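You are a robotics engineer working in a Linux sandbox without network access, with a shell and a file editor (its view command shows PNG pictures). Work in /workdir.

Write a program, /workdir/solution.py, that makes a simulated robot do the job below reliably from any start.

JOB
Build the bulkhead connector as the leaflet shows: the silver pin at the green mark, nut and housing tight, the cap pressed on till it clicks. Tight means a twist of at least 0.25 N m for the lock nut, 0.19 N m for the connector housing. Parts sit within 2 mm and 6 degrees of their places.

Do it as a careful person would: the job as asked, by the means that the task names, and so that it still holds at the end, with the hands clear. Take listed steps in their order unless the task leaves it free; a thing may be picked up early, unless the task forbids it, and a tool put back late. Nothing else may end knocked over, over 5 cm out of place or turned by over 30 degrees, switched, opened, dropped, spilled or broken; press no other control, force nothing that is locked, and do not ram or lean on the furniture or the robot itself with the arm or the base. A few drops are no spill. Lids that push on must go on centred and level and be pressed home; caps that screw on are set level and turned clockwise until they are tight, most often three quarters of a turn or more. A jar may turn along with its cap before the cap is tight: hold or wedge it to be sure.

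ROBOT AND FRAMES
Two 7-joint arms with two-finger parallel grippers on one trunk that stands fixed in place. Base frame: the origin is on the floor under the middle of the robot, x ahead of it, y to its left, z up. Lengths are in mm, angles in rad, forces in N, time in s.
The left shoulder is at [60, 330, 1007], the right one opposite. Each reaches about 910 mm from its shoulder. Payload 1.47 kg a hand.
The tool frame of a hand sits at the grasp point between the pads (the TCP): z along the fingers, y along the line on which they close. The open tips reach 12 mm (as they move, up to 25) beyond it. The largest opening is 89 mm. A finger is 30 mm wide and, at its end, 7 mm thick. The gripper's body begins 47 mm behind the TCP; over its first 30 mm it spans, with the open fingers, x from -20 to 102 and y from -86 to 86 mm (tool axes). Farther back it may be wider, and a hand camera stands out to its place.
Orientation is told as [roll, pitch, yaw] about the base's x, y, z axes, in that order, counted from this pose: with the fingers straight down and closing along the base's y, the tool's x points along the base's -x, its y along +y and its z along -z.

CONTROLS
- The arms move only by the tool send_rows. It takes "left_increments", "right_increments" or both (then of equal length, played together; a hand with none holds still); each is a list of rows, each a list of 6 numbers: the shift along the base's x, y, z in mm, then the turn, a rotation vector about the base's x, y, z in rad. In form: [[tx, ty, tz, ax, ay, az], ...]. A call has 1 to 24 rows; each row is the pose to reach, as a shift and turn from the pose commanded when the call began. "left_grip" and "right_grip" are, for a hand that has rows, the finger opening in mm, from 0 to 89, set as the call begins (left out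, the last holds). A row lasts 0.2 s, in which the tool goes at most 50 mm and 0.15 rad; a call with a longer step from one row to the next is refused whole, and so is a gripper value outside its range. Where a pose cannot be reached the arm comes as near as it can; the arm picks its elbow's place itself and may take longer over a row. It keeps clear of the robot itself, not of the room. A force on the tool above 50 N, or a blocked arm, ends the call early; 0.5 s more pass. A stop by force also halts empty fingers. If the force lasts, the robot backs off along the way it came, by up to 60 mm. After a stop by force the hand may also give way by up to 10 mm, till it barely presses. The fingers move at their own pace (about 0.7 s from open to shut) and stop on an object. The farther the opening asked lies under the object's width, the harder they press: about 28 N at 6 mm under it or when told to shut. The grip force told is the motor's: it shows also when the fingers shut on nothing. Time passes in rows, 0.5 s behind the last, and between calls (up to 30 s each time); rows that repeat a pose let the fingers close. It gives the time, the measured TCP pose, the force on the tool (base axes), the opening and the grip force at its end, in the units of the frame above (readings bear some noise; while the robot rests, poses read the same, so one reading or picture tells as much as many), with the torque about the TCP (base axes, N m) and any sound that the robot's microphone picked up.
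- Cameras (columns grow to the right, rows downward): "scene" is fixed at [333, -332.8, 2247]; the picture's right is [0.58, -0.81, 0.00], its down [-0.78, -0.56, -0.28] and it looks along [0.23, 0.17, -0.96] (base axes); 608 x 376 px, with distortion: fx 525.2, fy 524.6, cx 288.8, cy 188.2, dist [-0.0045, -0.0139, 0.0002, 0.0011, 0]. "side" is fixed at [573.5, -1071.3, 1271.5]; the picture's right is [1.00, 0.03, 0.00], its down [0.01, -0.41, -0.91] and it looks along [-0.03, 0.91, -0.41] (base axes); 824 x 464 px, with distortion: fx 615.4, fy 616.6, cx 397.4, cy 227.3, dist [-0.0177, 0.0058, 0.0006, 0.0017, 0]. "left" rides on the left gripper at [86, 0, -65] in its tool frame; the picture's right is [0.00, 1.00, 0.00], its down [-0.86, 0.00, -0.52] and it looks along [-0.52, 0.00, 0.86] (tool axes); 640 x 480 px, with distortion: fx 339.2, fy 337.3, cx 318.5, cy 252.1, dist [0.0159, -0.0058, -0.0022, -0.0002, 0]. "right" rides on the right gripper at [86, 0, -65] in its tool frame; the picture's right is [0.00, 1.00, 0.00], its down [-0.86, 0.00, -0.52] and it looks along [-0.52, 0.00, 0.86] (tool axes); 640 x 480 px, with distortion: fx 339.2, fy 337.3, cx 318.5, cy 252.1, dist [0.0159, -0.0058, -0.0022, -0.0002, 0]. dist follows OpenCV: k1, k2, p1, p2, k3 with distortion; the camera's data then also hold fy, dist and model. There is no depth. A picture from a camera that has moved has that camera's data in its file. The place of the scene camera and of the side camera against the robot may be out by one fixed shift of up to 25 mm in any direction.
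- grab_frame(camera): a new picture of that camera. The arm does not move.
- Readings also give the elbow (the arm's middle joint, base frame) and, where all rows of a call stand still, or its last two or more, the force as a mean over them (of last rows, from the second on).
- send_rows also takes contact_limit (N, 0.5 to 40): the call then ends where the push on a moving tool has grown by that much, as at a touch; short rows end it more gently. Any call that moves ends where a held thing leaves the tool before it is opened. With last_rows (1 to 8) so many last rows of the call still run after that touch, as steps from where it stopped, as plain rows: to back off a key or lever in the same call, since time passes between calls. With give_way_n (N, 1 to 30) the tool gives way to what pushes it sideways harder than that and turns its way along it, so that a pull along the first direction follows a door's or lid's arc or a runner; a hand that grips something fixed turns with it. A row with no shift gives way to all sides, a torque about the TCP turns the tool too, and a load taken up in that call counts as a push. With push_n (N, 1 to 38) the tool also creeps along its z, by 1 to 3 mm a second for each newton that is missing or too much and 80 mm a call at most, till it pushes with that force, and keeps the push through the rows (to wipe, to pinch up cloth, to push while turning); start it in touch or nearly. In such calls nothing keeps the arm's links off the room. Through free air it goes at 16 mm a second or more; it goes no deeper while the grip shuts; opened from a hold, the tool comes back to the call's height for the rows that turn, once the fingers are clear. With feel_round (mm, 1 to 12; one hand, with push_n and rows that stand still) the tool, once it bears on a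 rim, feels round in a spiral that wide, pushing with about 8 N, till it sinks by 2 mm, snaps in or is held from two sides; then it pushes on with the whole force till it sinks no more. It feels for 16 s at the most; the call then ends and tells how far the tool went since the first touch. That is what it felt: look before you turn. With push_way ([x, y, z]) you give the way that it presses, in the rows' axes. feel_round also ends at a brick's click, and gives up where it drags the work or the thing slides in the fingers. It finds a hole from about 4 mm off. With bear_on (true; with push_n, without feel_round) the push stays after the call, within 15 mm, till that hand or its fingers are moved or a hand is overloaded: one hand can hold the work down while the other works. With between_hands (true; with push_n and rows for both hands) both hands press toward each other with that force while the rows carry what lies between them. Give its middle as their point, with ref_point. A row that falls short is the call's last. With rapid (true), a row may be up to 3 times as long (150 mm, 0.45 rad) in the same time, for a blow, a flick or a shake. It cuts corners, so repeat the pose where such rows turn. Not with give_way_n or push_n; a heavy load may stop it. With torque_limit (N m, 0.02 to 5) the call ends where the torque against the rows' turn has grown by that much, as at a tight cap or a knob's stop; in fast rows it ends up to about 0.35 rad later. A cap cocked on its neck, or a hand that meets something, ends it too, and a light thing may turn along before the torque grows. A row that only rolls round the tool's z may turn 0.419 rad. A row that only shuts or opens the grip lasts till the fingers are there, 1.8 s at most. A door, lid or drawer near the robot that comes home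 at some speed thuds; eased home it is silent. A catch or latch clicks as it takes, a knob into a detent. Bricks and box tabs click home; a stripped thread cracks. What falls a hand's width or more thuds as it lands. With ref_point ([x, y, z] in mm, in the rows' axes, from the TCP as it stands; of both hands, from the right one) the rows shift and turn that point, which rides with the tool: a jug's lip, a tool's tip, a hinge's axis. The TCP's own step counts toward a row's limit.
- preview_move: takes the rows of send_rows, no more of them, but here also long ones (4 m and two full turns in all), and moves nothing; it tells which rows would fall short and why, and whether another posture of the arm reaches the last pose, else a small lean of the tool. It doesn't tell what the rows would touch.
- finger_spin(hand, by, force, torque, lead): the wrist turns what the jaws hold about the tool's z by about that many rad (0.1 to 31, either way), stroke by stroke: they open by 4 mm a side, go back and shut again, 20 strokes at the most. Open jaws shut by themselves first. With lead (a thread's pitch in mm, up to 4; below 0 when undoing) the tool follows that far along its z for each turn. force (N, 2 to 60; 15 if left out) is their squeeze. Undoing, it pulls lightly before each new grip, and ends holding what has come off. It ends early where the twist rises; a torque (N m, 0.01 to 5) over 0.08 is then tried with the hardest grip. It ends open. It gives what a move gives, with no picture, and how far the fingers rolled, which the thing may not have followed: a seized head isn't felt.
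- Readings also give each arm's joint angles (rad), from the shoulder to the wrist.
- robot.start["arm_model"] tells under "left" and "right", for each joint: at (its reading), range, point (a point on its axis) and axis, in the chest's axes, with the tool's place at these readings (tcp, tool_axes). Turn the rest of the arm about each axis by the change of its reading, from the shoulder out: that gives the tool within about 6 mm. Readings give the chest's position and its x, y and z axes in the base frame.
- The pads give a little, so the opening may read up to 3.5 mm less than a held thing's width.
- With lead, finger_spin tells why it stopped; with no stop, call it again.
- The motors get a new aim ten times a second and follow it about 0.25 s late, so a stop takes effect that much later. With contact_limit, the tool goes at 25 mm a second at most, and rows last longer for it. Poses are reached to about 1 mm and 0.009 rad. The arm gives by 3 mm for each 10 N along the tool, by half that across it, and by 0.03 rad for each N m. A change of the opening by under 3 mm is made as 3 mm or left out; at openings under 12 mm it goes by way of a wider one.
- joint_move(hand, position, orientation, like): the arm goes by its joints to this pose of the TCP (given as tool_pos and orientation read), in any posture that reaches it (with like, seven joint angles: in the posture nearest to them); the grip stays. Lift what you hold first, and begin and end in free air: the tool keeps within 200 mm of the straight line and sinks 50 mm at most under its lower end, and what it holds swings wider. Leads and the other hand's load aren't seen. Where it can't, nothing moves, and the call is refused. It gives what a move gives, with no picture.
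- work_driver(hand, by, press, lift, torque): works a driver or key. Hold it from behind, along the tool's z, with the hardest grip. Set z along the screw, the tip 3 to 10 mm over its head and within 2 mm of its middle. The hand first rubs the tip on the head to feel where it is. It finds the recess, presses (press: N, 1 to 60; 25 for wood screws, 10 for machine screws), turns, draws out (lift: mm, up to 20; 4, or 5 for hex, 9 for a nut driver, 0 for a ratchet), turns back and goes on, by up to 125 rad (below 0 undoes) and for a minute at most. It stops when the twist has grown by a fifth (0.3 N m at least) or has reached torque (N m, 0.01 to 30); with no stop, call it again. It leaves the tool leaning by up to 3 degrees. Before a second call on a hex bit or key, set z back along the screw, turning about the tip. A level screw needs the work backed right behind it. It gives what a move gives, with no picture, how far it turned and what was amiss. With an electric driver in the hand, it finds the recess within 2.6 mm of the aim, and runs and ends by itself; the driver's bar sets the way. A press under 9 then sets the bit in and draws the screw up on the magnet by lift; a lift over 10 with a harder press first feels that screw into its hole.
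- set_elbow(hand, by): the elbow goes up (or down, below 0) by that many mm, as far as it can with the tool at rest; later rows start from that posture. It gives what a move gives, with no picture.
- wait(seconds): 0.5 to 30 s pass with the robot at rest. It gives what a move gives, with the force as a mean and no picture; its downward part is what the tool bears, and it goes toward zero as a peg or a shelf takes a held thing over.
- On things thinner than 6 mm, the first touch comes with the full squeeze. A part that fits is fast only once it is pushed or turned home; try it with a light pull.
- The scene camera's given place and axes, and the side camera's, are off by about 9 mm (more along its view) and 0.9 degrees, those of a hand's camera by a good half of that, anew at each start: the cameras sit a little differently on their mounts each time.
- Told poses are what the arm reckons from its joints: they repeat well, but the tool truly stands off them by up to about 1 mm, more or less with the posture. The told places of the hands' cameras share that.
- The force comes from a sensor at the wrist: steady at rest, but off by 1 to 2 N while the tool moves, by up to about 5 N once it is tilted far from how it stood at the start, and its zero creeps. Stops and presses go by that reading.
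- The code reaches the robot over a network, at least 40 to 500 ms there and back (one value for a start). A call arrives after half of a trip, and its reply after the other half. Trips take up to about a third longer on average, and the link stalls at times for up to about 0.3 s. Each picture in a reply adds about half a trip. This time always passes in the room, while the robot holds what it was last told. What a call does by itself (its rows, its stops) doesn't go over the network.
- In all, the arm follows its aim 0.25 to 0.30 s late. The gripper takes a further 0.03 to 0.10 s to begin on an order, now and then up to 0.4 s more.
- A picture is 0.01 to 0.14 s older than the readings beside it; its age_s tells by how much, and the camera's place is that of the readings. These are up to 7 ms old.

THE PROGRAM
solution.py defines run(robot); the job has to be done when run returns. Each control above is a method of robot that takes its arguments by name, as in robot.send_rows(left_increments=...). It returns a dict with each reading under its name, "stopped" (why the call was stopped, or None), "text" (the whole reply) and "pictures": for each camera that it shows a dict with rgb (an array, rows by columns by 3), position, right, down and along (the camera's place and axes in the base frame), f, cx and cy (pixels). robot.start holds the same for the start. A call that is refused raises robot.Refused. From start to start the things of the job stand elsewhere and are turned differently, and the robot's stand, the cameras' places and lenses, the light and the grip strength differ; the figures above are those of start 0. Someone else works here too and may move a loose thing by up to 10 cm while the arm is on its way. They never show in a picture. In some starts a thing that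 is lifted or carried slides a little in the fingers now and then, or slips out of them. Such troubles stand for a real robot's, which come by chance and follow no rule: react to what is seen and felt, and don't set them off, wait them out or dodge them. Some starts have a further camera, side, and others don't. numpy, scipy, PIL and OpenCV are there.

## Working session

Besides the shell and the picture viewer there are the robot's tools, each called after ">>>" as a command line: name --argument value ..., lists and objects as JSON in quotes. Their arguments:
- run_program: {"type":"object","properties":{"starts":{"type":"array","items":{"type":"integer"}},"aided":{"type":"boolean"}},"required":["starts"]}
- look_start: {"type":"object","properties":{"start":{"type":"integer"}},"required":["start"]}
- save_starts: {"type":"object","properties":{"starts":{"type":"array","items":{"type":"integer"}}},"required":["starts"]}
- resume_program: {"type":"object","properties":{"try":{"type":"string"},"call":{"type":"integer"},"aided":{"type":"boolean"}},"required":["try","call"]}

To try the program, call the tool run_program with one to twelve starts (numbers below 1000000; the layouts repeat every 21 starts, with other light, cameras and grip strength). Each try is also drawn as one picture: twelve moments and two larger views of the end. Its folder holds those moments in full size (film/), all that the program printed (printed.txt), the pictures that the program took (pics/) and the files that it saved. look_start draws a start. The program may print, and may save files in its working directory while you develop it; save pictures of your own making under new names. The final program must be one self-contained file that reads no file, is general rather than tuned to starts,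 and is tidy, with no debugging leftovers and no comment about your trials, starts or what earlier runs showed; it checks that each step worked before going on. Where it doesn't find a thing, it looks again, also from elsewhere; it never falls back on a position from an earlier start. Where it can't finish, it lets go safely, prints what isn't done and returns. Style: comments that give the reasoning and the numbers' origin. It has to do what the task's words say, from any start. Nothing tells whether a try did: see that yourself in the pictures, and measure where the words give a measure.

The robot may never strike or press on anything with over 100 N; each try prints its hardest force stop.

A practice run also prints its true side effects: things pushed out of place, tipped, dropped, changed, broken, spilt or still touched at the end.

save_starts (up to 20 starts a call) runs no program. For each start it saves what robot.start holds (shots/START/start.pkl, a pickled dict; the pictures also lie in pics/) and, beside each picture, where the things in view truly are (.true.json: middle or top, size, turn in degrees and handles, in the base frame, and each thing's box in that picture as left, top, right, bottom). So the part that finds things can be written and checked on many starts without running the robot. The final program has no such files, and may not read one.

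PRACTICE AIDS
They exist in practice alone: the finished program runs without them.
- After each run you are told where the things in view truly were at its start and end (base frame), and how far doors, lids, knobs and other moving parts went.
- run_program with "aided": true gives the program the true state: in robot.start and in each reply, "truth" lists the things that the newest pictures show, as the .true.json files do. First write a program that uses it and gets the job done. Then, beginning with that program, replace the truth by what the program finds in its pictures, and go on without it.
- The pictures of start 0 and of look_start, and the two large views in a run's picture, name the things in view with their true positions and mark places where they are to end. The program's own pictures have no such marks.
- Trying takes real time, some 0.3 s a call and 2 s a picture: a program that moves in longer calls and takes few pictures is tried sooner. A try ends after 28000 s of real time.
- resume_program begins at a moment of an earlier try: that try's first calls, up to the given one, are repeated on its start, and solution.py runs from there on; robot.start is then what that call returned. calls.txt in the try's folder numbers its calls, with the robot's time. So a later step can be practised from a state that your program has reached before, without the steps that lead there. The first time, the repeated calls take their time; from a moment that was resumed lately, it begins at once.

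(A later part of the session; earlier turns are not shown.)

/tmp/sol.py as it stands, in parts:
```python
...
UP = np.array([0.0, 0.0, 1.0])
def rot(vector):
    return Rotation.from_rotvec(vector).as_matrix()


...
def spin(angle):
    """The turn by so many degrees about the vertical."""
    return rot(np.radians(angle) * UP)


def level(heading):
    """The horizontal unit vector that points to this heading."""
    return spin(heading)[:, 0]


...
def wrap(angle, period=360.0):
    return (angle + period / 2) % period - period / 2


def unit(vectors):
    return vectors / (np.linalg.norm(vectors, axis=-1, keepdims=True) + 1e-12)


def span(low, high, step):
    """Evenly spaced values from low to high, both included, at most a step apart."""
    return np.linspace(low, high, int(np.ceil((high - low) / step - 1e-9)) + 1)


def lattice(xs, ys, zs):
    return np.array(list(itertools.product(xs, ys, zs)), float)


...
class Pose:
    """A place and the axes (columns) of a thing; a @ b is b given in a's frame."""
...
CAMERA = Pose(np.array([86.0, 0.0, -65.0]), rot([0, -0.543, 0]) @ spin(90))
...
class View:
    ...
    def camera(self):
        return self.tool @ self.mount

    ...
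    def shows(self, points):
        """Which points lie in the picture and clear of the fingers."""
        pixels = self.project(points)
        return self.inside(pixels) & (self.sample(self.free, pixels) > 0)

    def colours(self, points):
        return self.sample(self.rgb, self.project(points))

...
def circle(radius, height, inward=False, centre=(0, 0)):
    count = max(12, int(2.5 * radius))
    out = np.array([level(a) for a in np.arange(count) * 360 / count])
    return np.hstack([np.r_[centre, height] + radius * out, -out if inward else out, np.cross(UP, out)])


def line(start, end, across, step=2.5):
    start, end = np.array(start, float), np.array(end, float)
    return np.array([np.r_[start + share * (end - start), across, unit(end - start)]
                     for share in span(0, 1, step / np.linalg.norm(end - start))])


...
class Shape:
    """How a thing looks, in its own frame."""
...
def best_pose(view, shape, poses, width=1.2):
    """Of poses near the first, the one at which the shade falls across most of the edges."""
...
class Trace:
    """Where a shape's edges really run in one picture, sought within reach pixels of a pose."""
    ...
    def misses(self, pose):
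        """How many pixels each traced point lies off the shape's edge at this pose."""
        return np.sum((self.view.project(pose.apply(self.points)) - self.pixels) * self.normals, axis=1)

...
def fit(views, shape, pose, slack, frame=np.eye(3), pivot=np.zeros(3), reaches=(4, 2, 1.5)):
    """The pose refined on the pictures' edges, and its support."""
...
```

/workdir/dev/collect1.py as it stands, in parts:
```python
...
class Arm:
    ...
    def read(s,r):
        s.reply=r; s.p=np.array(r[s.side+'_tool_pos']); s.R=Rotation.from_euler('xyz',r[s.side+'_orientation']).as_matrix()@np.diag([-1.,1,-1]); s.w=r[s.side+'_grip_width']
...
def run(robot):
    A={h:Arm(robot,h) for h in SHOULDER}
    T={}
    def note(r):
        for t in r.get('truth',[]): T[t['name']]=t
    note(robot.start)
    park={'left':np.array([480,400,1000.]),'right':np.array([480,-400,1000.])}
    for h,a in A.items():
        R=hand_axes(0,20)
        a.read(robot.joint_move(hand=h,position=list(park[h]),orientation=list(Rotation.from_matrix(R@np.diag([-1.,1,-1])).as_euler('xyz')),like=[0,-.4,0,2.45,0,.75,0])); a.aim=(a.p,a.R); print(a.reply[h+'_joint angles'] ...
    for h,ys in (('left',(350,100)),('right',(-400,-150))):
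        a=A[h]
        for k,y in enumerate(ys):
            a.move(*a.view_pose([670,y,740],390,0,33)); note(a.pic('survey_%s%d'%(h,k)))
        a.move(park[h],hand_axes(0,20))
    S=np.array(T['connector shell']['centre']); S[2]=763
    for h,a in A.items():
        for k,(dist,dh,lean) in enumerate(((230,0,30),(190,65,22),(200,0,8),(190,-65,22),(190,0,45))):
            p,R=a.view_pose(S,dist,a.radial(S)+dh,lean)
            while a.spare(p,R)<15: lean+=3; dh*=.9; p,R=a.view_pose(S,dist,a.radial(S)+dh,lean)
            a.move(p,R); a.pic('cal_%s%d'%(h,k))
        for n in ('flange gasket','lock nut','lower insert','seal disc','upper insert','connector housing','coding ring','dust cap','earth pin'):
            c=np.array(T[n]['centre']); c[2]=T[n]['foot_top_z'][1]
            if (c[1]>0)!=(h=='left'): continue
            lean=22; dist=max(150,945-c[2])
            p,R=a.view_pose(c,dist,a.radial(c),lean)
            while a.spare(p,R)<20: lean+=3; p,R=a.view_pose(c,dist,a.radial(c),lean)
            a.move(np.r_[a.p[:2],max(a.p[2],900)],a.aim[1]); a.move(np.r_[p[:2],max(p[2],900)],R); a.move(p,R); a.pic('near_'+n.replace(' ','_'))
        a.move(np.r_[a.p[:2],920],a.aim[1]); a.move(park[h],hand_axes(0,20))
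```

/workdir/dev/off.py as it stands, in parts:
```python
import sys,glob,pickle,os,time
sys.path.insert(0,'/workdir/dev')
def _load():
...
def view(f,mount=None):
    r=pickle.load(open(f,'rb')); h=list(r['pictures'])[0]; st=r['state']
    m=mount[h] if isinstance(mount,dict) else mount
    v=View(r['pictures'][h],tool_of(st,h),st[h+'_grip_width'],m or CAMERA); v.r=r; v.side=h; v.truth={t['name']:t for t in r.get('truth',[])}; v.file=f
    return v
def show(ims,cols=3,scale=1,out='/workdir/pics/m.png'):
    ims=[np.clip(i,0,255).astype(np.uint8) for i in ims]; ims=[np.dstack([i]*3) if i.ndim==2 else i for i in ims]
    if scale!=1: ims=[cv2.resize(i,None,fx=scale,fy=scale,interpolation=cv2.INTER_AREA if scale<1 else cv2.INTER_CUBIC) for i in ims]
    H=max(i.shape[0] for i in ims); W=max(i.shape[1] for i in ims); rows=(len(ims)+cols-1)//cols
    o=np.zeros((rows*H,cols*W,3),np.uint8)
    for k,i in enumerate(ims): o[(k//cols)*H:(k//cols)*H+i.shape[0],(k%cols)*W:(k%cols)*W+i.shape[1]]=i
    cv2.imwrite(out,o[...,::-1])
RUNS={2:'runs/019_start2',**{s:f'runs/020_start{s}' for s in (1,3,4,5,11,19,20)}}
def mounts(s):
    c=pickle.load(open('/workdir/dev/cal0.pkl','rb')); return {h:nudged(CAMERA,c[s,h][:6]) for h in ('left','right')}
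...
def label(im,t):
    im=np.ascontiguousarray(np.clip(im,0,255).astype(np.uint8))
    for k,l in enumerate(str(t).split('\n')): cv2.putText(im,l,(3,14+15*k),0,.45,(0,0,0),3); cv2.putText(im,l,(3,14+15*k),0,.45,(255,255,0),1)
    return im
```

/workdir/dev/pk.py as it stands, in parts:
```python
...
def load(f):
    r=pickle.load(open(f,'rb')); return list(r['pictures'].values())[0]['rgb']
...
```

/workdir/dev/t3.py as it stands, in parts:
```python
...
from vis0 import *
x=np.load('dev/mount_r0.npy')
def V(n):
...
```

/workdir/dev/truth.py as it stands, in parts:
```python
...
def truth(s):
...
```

View /workdir/pics/m.png

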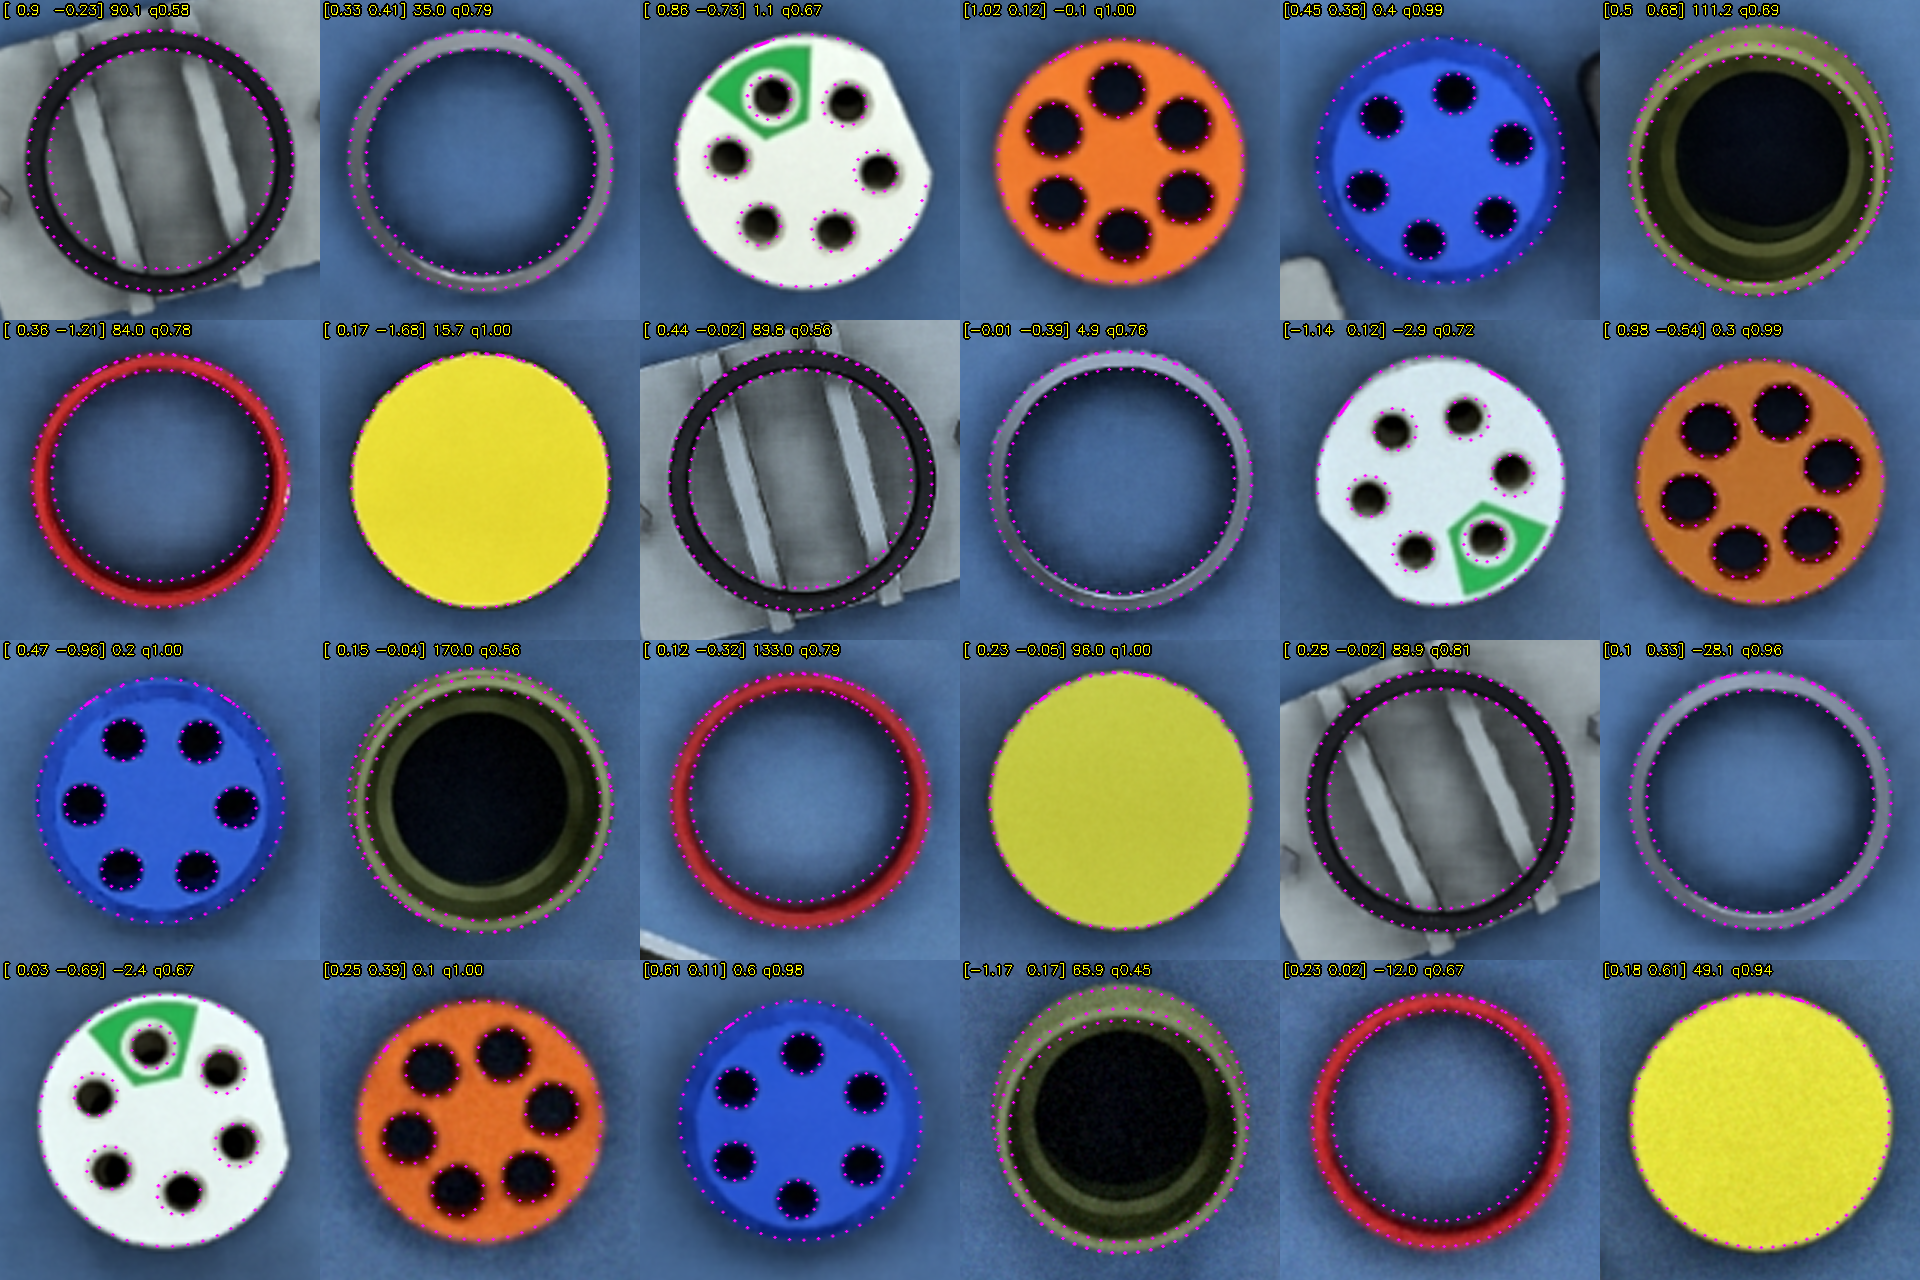

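```bash
cd /workdir && cat > /tmp/shapes.py <<'E'
def holes(radius,height): return [circle(radius,height,True,12.4*level(a)[:2]) for a in range(0,360,60)]
SH={
'flange gasket':Shape((-.5,-.5,0),60,[],[(24.8,28.8,0,4)]),
'lock nut':Shape((1,0,-.3),35,[circle(24.8,9,True)],[(0,28.5,0,9)]),
'lower insert':Shape((0,1,0),80,holes(3.0,30),[(0,21,0,31)],flat=18.5),
'seal disc':Shape((1,0,-.6),100,holes(4.5,9),[(0,20.6,0,9)]),
'upper insert':Shape((-.5,-.5,1),60,holes(3.3,14),[(0,20.6,0,10),(0,17.3,10,14)]),
'connector housing':Shape((.5,.5,-.7),40,[circle(23.7,60),circle(21.5,60,True)],[(0,28,0,36),(0,23.7,36,60)]),
'coding ring':Shape((1,-1,0),90,[circle(24.25,10,True)],[(0,27.5,0,10)]),
'dust cap':Shape((.5,.5,-1),120,[],[(0,27.5,0,15)]),
}
E
cat > /tmp/a.py <<'E'
import sys; sys.path.insert(0,'/workdir/dev')
from off import *
import collections
exec(open('/tmp/shapes.py').read())
def groups(v,sh,p,G):
    t=Trace(v,sh,p,2.5); m=-t.misses(p)*np.linalg.norm(v.camera.at-p.at)/338
    r=np.hypot(*t.points[:,:2].T)
    for ri,z,mi in zip(r,t.points[:,2],m):
        G[('hole' if ri<17 else round(ri,1), round(z) if any(abs(z-k)<.01 for tb in sh.tubes for k in tb[2:]) or ri<17 else 'side')].append(mi)
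for n,sh in SH.items():
  G=collections.defaultdict(list); E=[]
  for s in RUNS:
    M=mounts(s)
    for f in ['near_'+n.replace(' ','_')]:
        v=view(f'{RUNS[s]}/{f}.pkl',M)
        if n not in v.truth: continue
        t=v.truth[n]; c=np.array([*t['centre'][:2],t['foot_top_z'][0]])
        if n=='lower insert': c-=level(t['yaw']+90)
        if not v.shows(circle(30,5)[:,:3]+c).all(): continue
        g=[Pose(c+d,spin(t['yaw'])) for d in [np.zeros(3),*lattice(span(-4,4,1),span(-4,4,1),[0])]]
        p=best_pose(v,sh,g); p,q=fit([v],sh,p,[3,3,.01,.01,.01,5]); groups(v,sh,p,G); E.append([*(p.at-c)[:2],wrap(p.yaw-t['yaw']),q])
  print(n,'mean',np.mean(E,0),'std',np.std(E,0),{k:(round(float(np.median(x)),2),len(x)) for k,x in G.items() if len(x)>20})
E
python /tmp/a.py | sed 's/np.float64//g'
cat > /tmp/a.py <<'E'
import sys; sys.path.insert(0,'/workdir/dev')
from off import *
ims=[]
for n in '017/hside 017/h1 017/h2 017/h3 017/h5 018/end'.split():
    a,b=n.split('/'); v=view(f'runs/{a}_start0/{b}.pkl'); ims.append(label(255*(np.clip(v.rgb,0,255)/255)**.7,n))
show(ims,3,1)
E
python /tmp/a.py
```

```text
flange gasket mean [ 0.85 -0.3  -0.01  0.57] std [0.38 0.47 0.27 0.04] {((28.8), 0): (0.16, 157), ((28.8), 4): (0.59, 540), ((24.8), 0): (-0.45, 427), ((24.8), 4): (0.17, 151)}
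lock nut mean [ 0.13 -0.01  0.03  0.88] std [0.43 0.46 0.11 0.08] {((24.8), 9): (-0.48, 496), ((28.5), 0): (0.12, 130), ((28.5), 9): (0.12, 568), ((28.5), 'side'): (0.06, 36)}
lower insert mean [ 0.35  0.15 -0.05  0.97] std [0.79 0.65 0.12 0.03] {((21.0), 0): (-0.14, 94), ((21.0), 31): (0.15, 302), ((21.0), 'side'): (0.15, 156)}
seal disc mean [ 0.3  -0.29  0.12  1.  ] std [0.55 0.49 0.31 0.  ] {('hole', 9): (-0.04, 576), ((20.6), 0): (0.02, 150), ((20.6), 9): (0.29, 352), ((20.6), 'side'): (0.15, 48)}
upper insert mean [ 0.19 -0.17  0.34  0.99] std [0.36 0.44 0.48 0.01] {('hole', 14): (0.09, 576), ((20.6), 0): (0.15, 145), ((20.6), 10): (0.23, 344), ((20.6), 'side'): (0.25, 48)}
connector housing mean [0.33 0.35 1.13 0.79] std [0.75 0.39 2.01 0.05] {((23.7), 60): (0.15, 518), ((21.5), 60): (-0.18, 409), ((28.0), 36): (-0.14, 311)}
coding ring mean [ 0.6  -0.1  -0.01  0.92] std [0.57 0.73 0.04 0.03] {((24.2), 10): (0.1, 355), ((24.3), 10): (0.14, 109), ((27.5), 0): (0.02, 145), ((27.5), 10): (0.15, 522), ((27.5), 'side'): (0.07, 42)}
dust cap mean [0.25 0.01 1.87 0.99] std [0.3  0.79 3.54 0.02] {((27.5), 0): (0.01, 118), ((27.5), 15): (0.07, 534), ((27.5), 'side'): (0.07, 70)}
```

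View /workdir/pics/m.png

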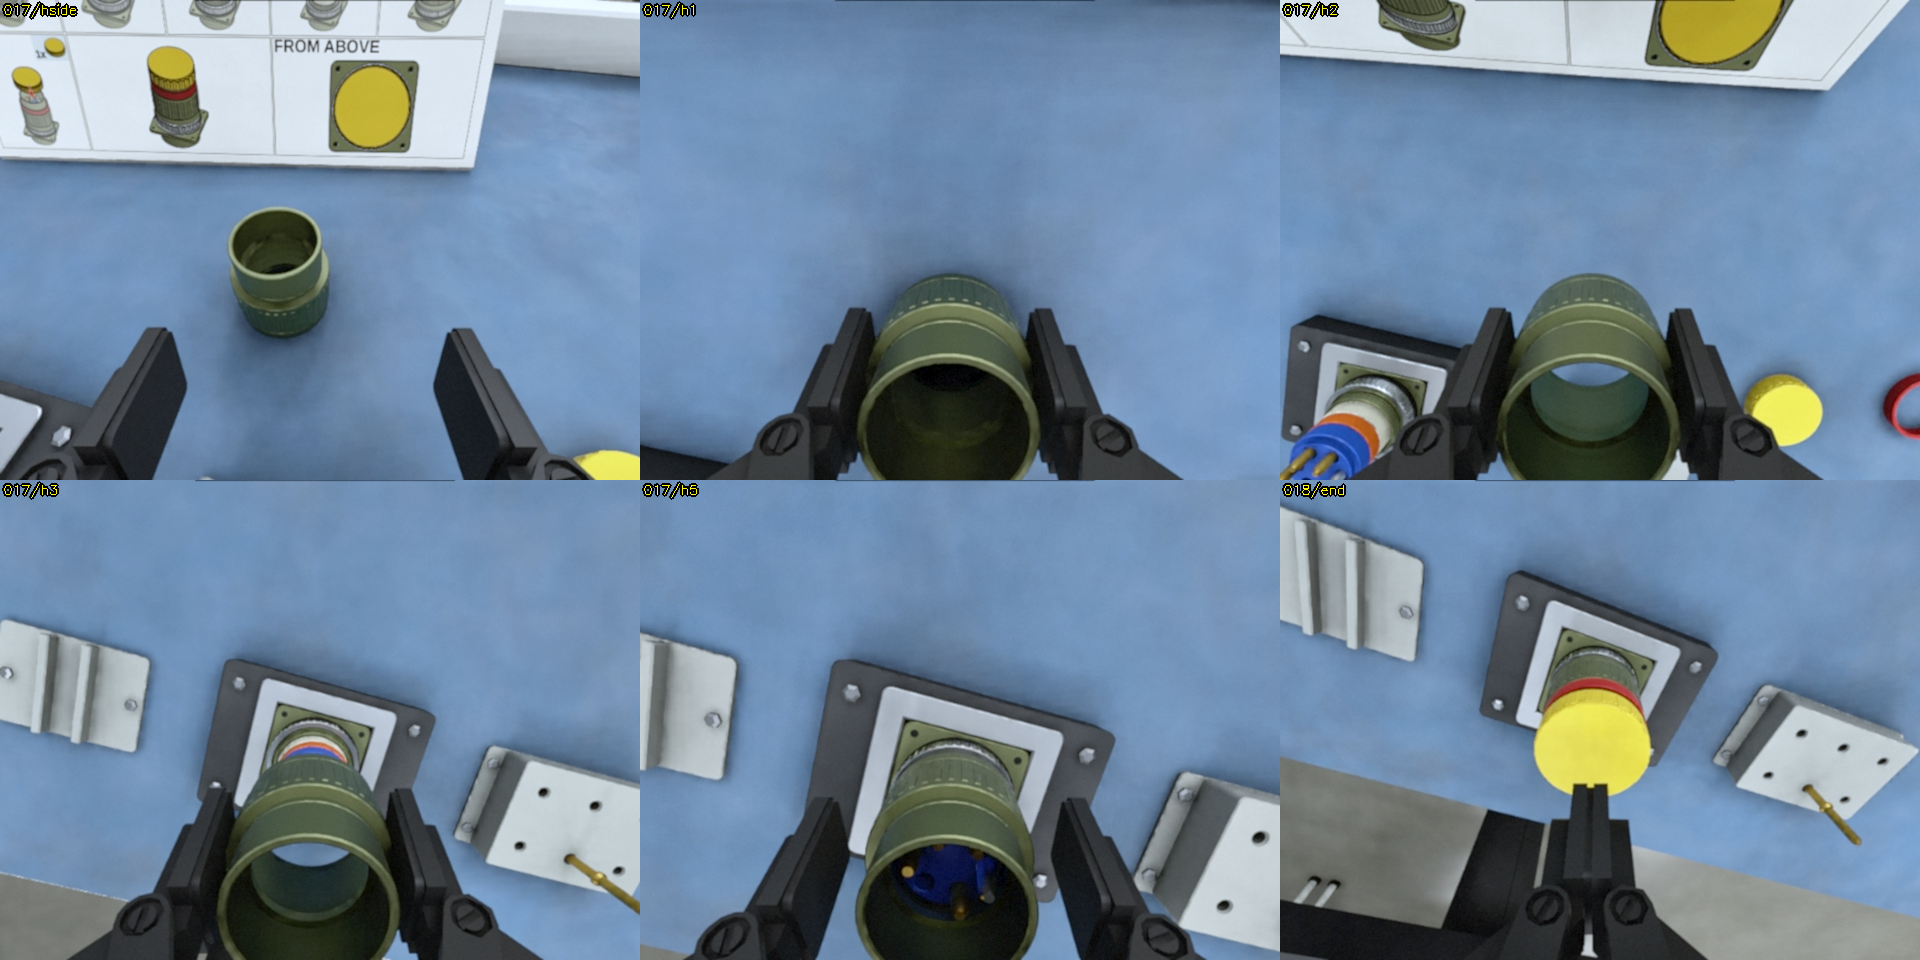

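```bash
cd /workdir && cat >> dev/off.py <<'E'
def ortho(v,c,half=80,res=.25,step=10):
    g=np.arange(-half,half+1e-6,res); X,Y=np.meshgrid(-g,-g,indexing='ij')
    im=v.colours(np.stack([c[0]+X,c[1]+Y,np.full_like(X,c[2])],-1)); im=np.clip(im,0,255).astype(np.uint8); ov=im.copy(); n=len(g)
    for k in np.arange(-(half//step)*step,half+.1,step):
        p=int(round((k+half)/res)); col=(255,0,255) if k==0 else (0,255,255); cv2.line(ov,(p,0),(p,n),col,1); cv2.line(ov,(0,p),(n,p),col,1)
    return cv2.addWeighted(im,.75,ov,.25,0)
E
cat > /tmp/a.py <<'E'
import sys; sys.path.insert(0,'/workdir/dev')
from off import *
ims=[]
for s in (3,1,20):
    M=mounts(s); v=view(f'{RUNS[s]}/near_earth_pin.pkl',M); c=np.array(v.truth['earth pin']['centre'])-[20,0,0]; c[2]=769; ims.append(ortho(v,c))
s=3; M=mounts(s)
v=view(f'{RUNS[s]}/near_flange_gasket.pkl',M); ims.append(ortho(v,[665,170,744]))
v=view(f'{RUNS[s]}/cal_left1.pkl',M); ims.append(ortho(v,[665,0,760]))
v=view(f'{RUNS[s]}/cal_left1.pkl',M); ims.append(ortho(v,[665,0,764],40,.125,5))
show(ims,3,1)
E
python /tmp/a.py
```

```text
(no output)
```

View /workdir/pics/m.png

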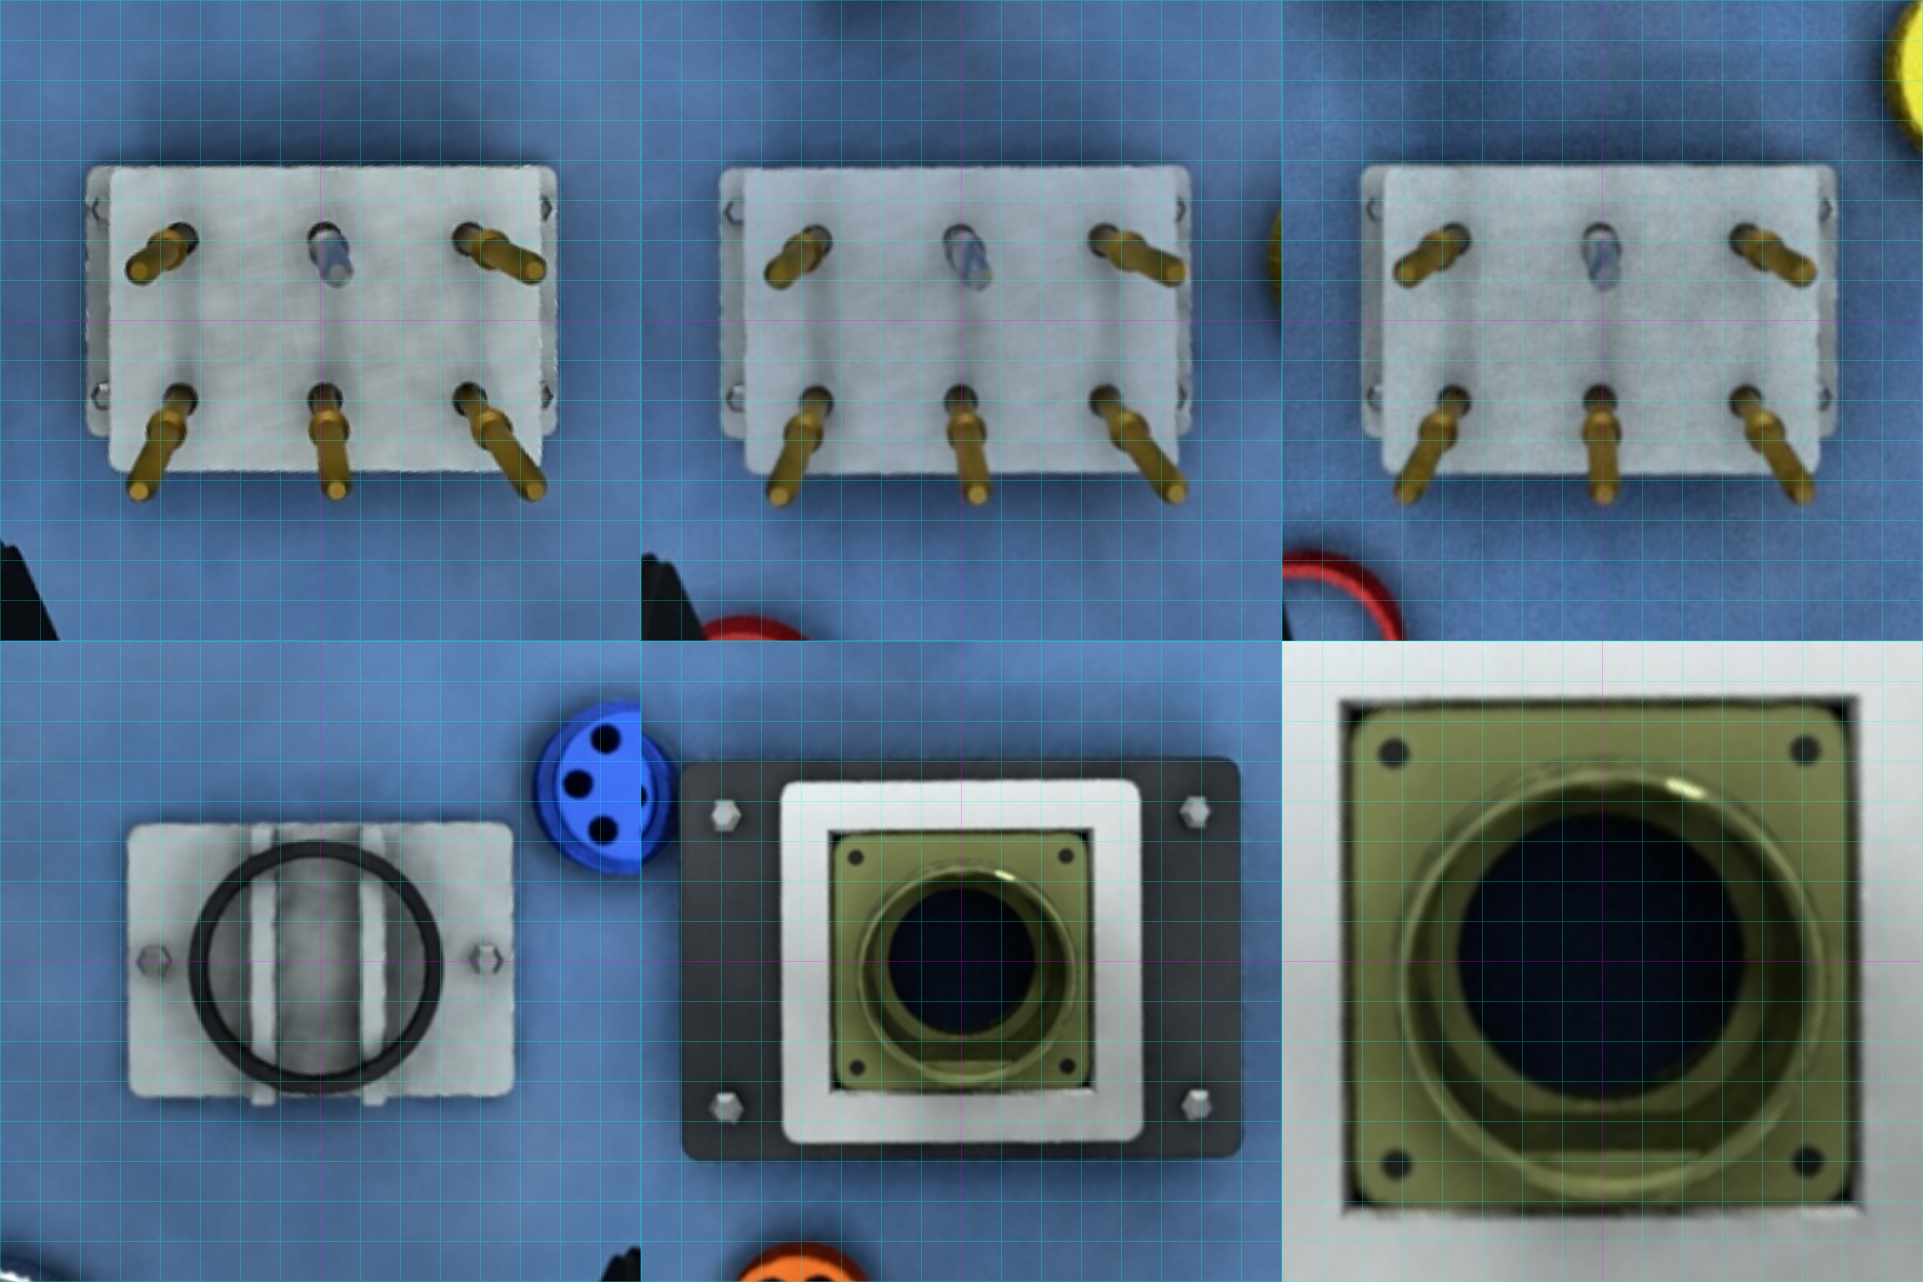

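```bash
cd /workdir && cat > /tmp/a.py <<'E'
import sys; sys.path.insert(0,'/workdir/dev')
from off import *
x=np.load('dev/mount_r0.npy'); M=Pose(CAMERA.at+CAMERA.axes@x[:3],CAMERA.axes@rot(x[3:6]))
def side(v,c,z0,z1,half=9,res=.1):
    d=np.array([*c,0.])-v.camera.at; d[2]=0; d=unit(d); r=np.cross(d,UP)
    Z,Y=np.meshgrid(np.arange(z1,z0,-res),np.arange(-half,half,res),indexing='ij')
    im=np.clip(v.colours(np.array([*c,0.])+Y[...,None]*r+Z[...,None]*UP),0,255).astype(np.uint8)
    for z in range(int(z0)//5*5+5,int(z1),5):
        p=int((z1-z)/res); cv2.line(im,(0,p),(8,p),(255,255,0),1); cv2.putText(im,str(z),(10,p+4),0,.35,(255,255,0),1)
    return im
ims=[]
for n in '014/p1 014/p2 014/p3 015/q0_0 015/q0_1 015/q0_2 015/q1_1 015/q1_2 015/q3_1 015/q4_2'.split():
    a,b=n.split('/'); v=view(f'runs/{a}_start0/{b}.pkl',M)
    ims.append(label(cv2.resize(v.rgb[170:400,288:336],None,fx=4,fy=4,interpolation=cv2.INTER_CUBIC),n+'\n%.1f'%v.opening))
    print(n,v.tool.at,v.tool.axes[:,2])
show(ims,10,1)
E
python /tmp/a.py
```

```text
014/p1 [ 685.  -184.6  839.8] [-0.  0. -1.]
014/p2 [ 684.6 -184.2  908.7] [-0.  0. -1.]
014/p3 [665.3 -12.9 895.9] [-0.  0. -1.]
015/q0_0 [ 685.2 -149.2  839.8] [-0.  0. -1.]
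015/q0_1 [665.4  12.4 934.4] [ 0.  0. -1.]
015/q0_2 [664.8  12.6 893.4] [ 0. -0. -1.]
015/q1_1 [675.8   6.1 933. ] [ 0.  0. -1.]
015/q1_2 [675.8   5.5 893.1] [ 0.  0. -1.]
015/q3_1 [676.4  -6.  932.7] [-0.  0. -1.]
015/q4_2 [654.3  -6.5 893.7] [ 0.  0. -1.]
```

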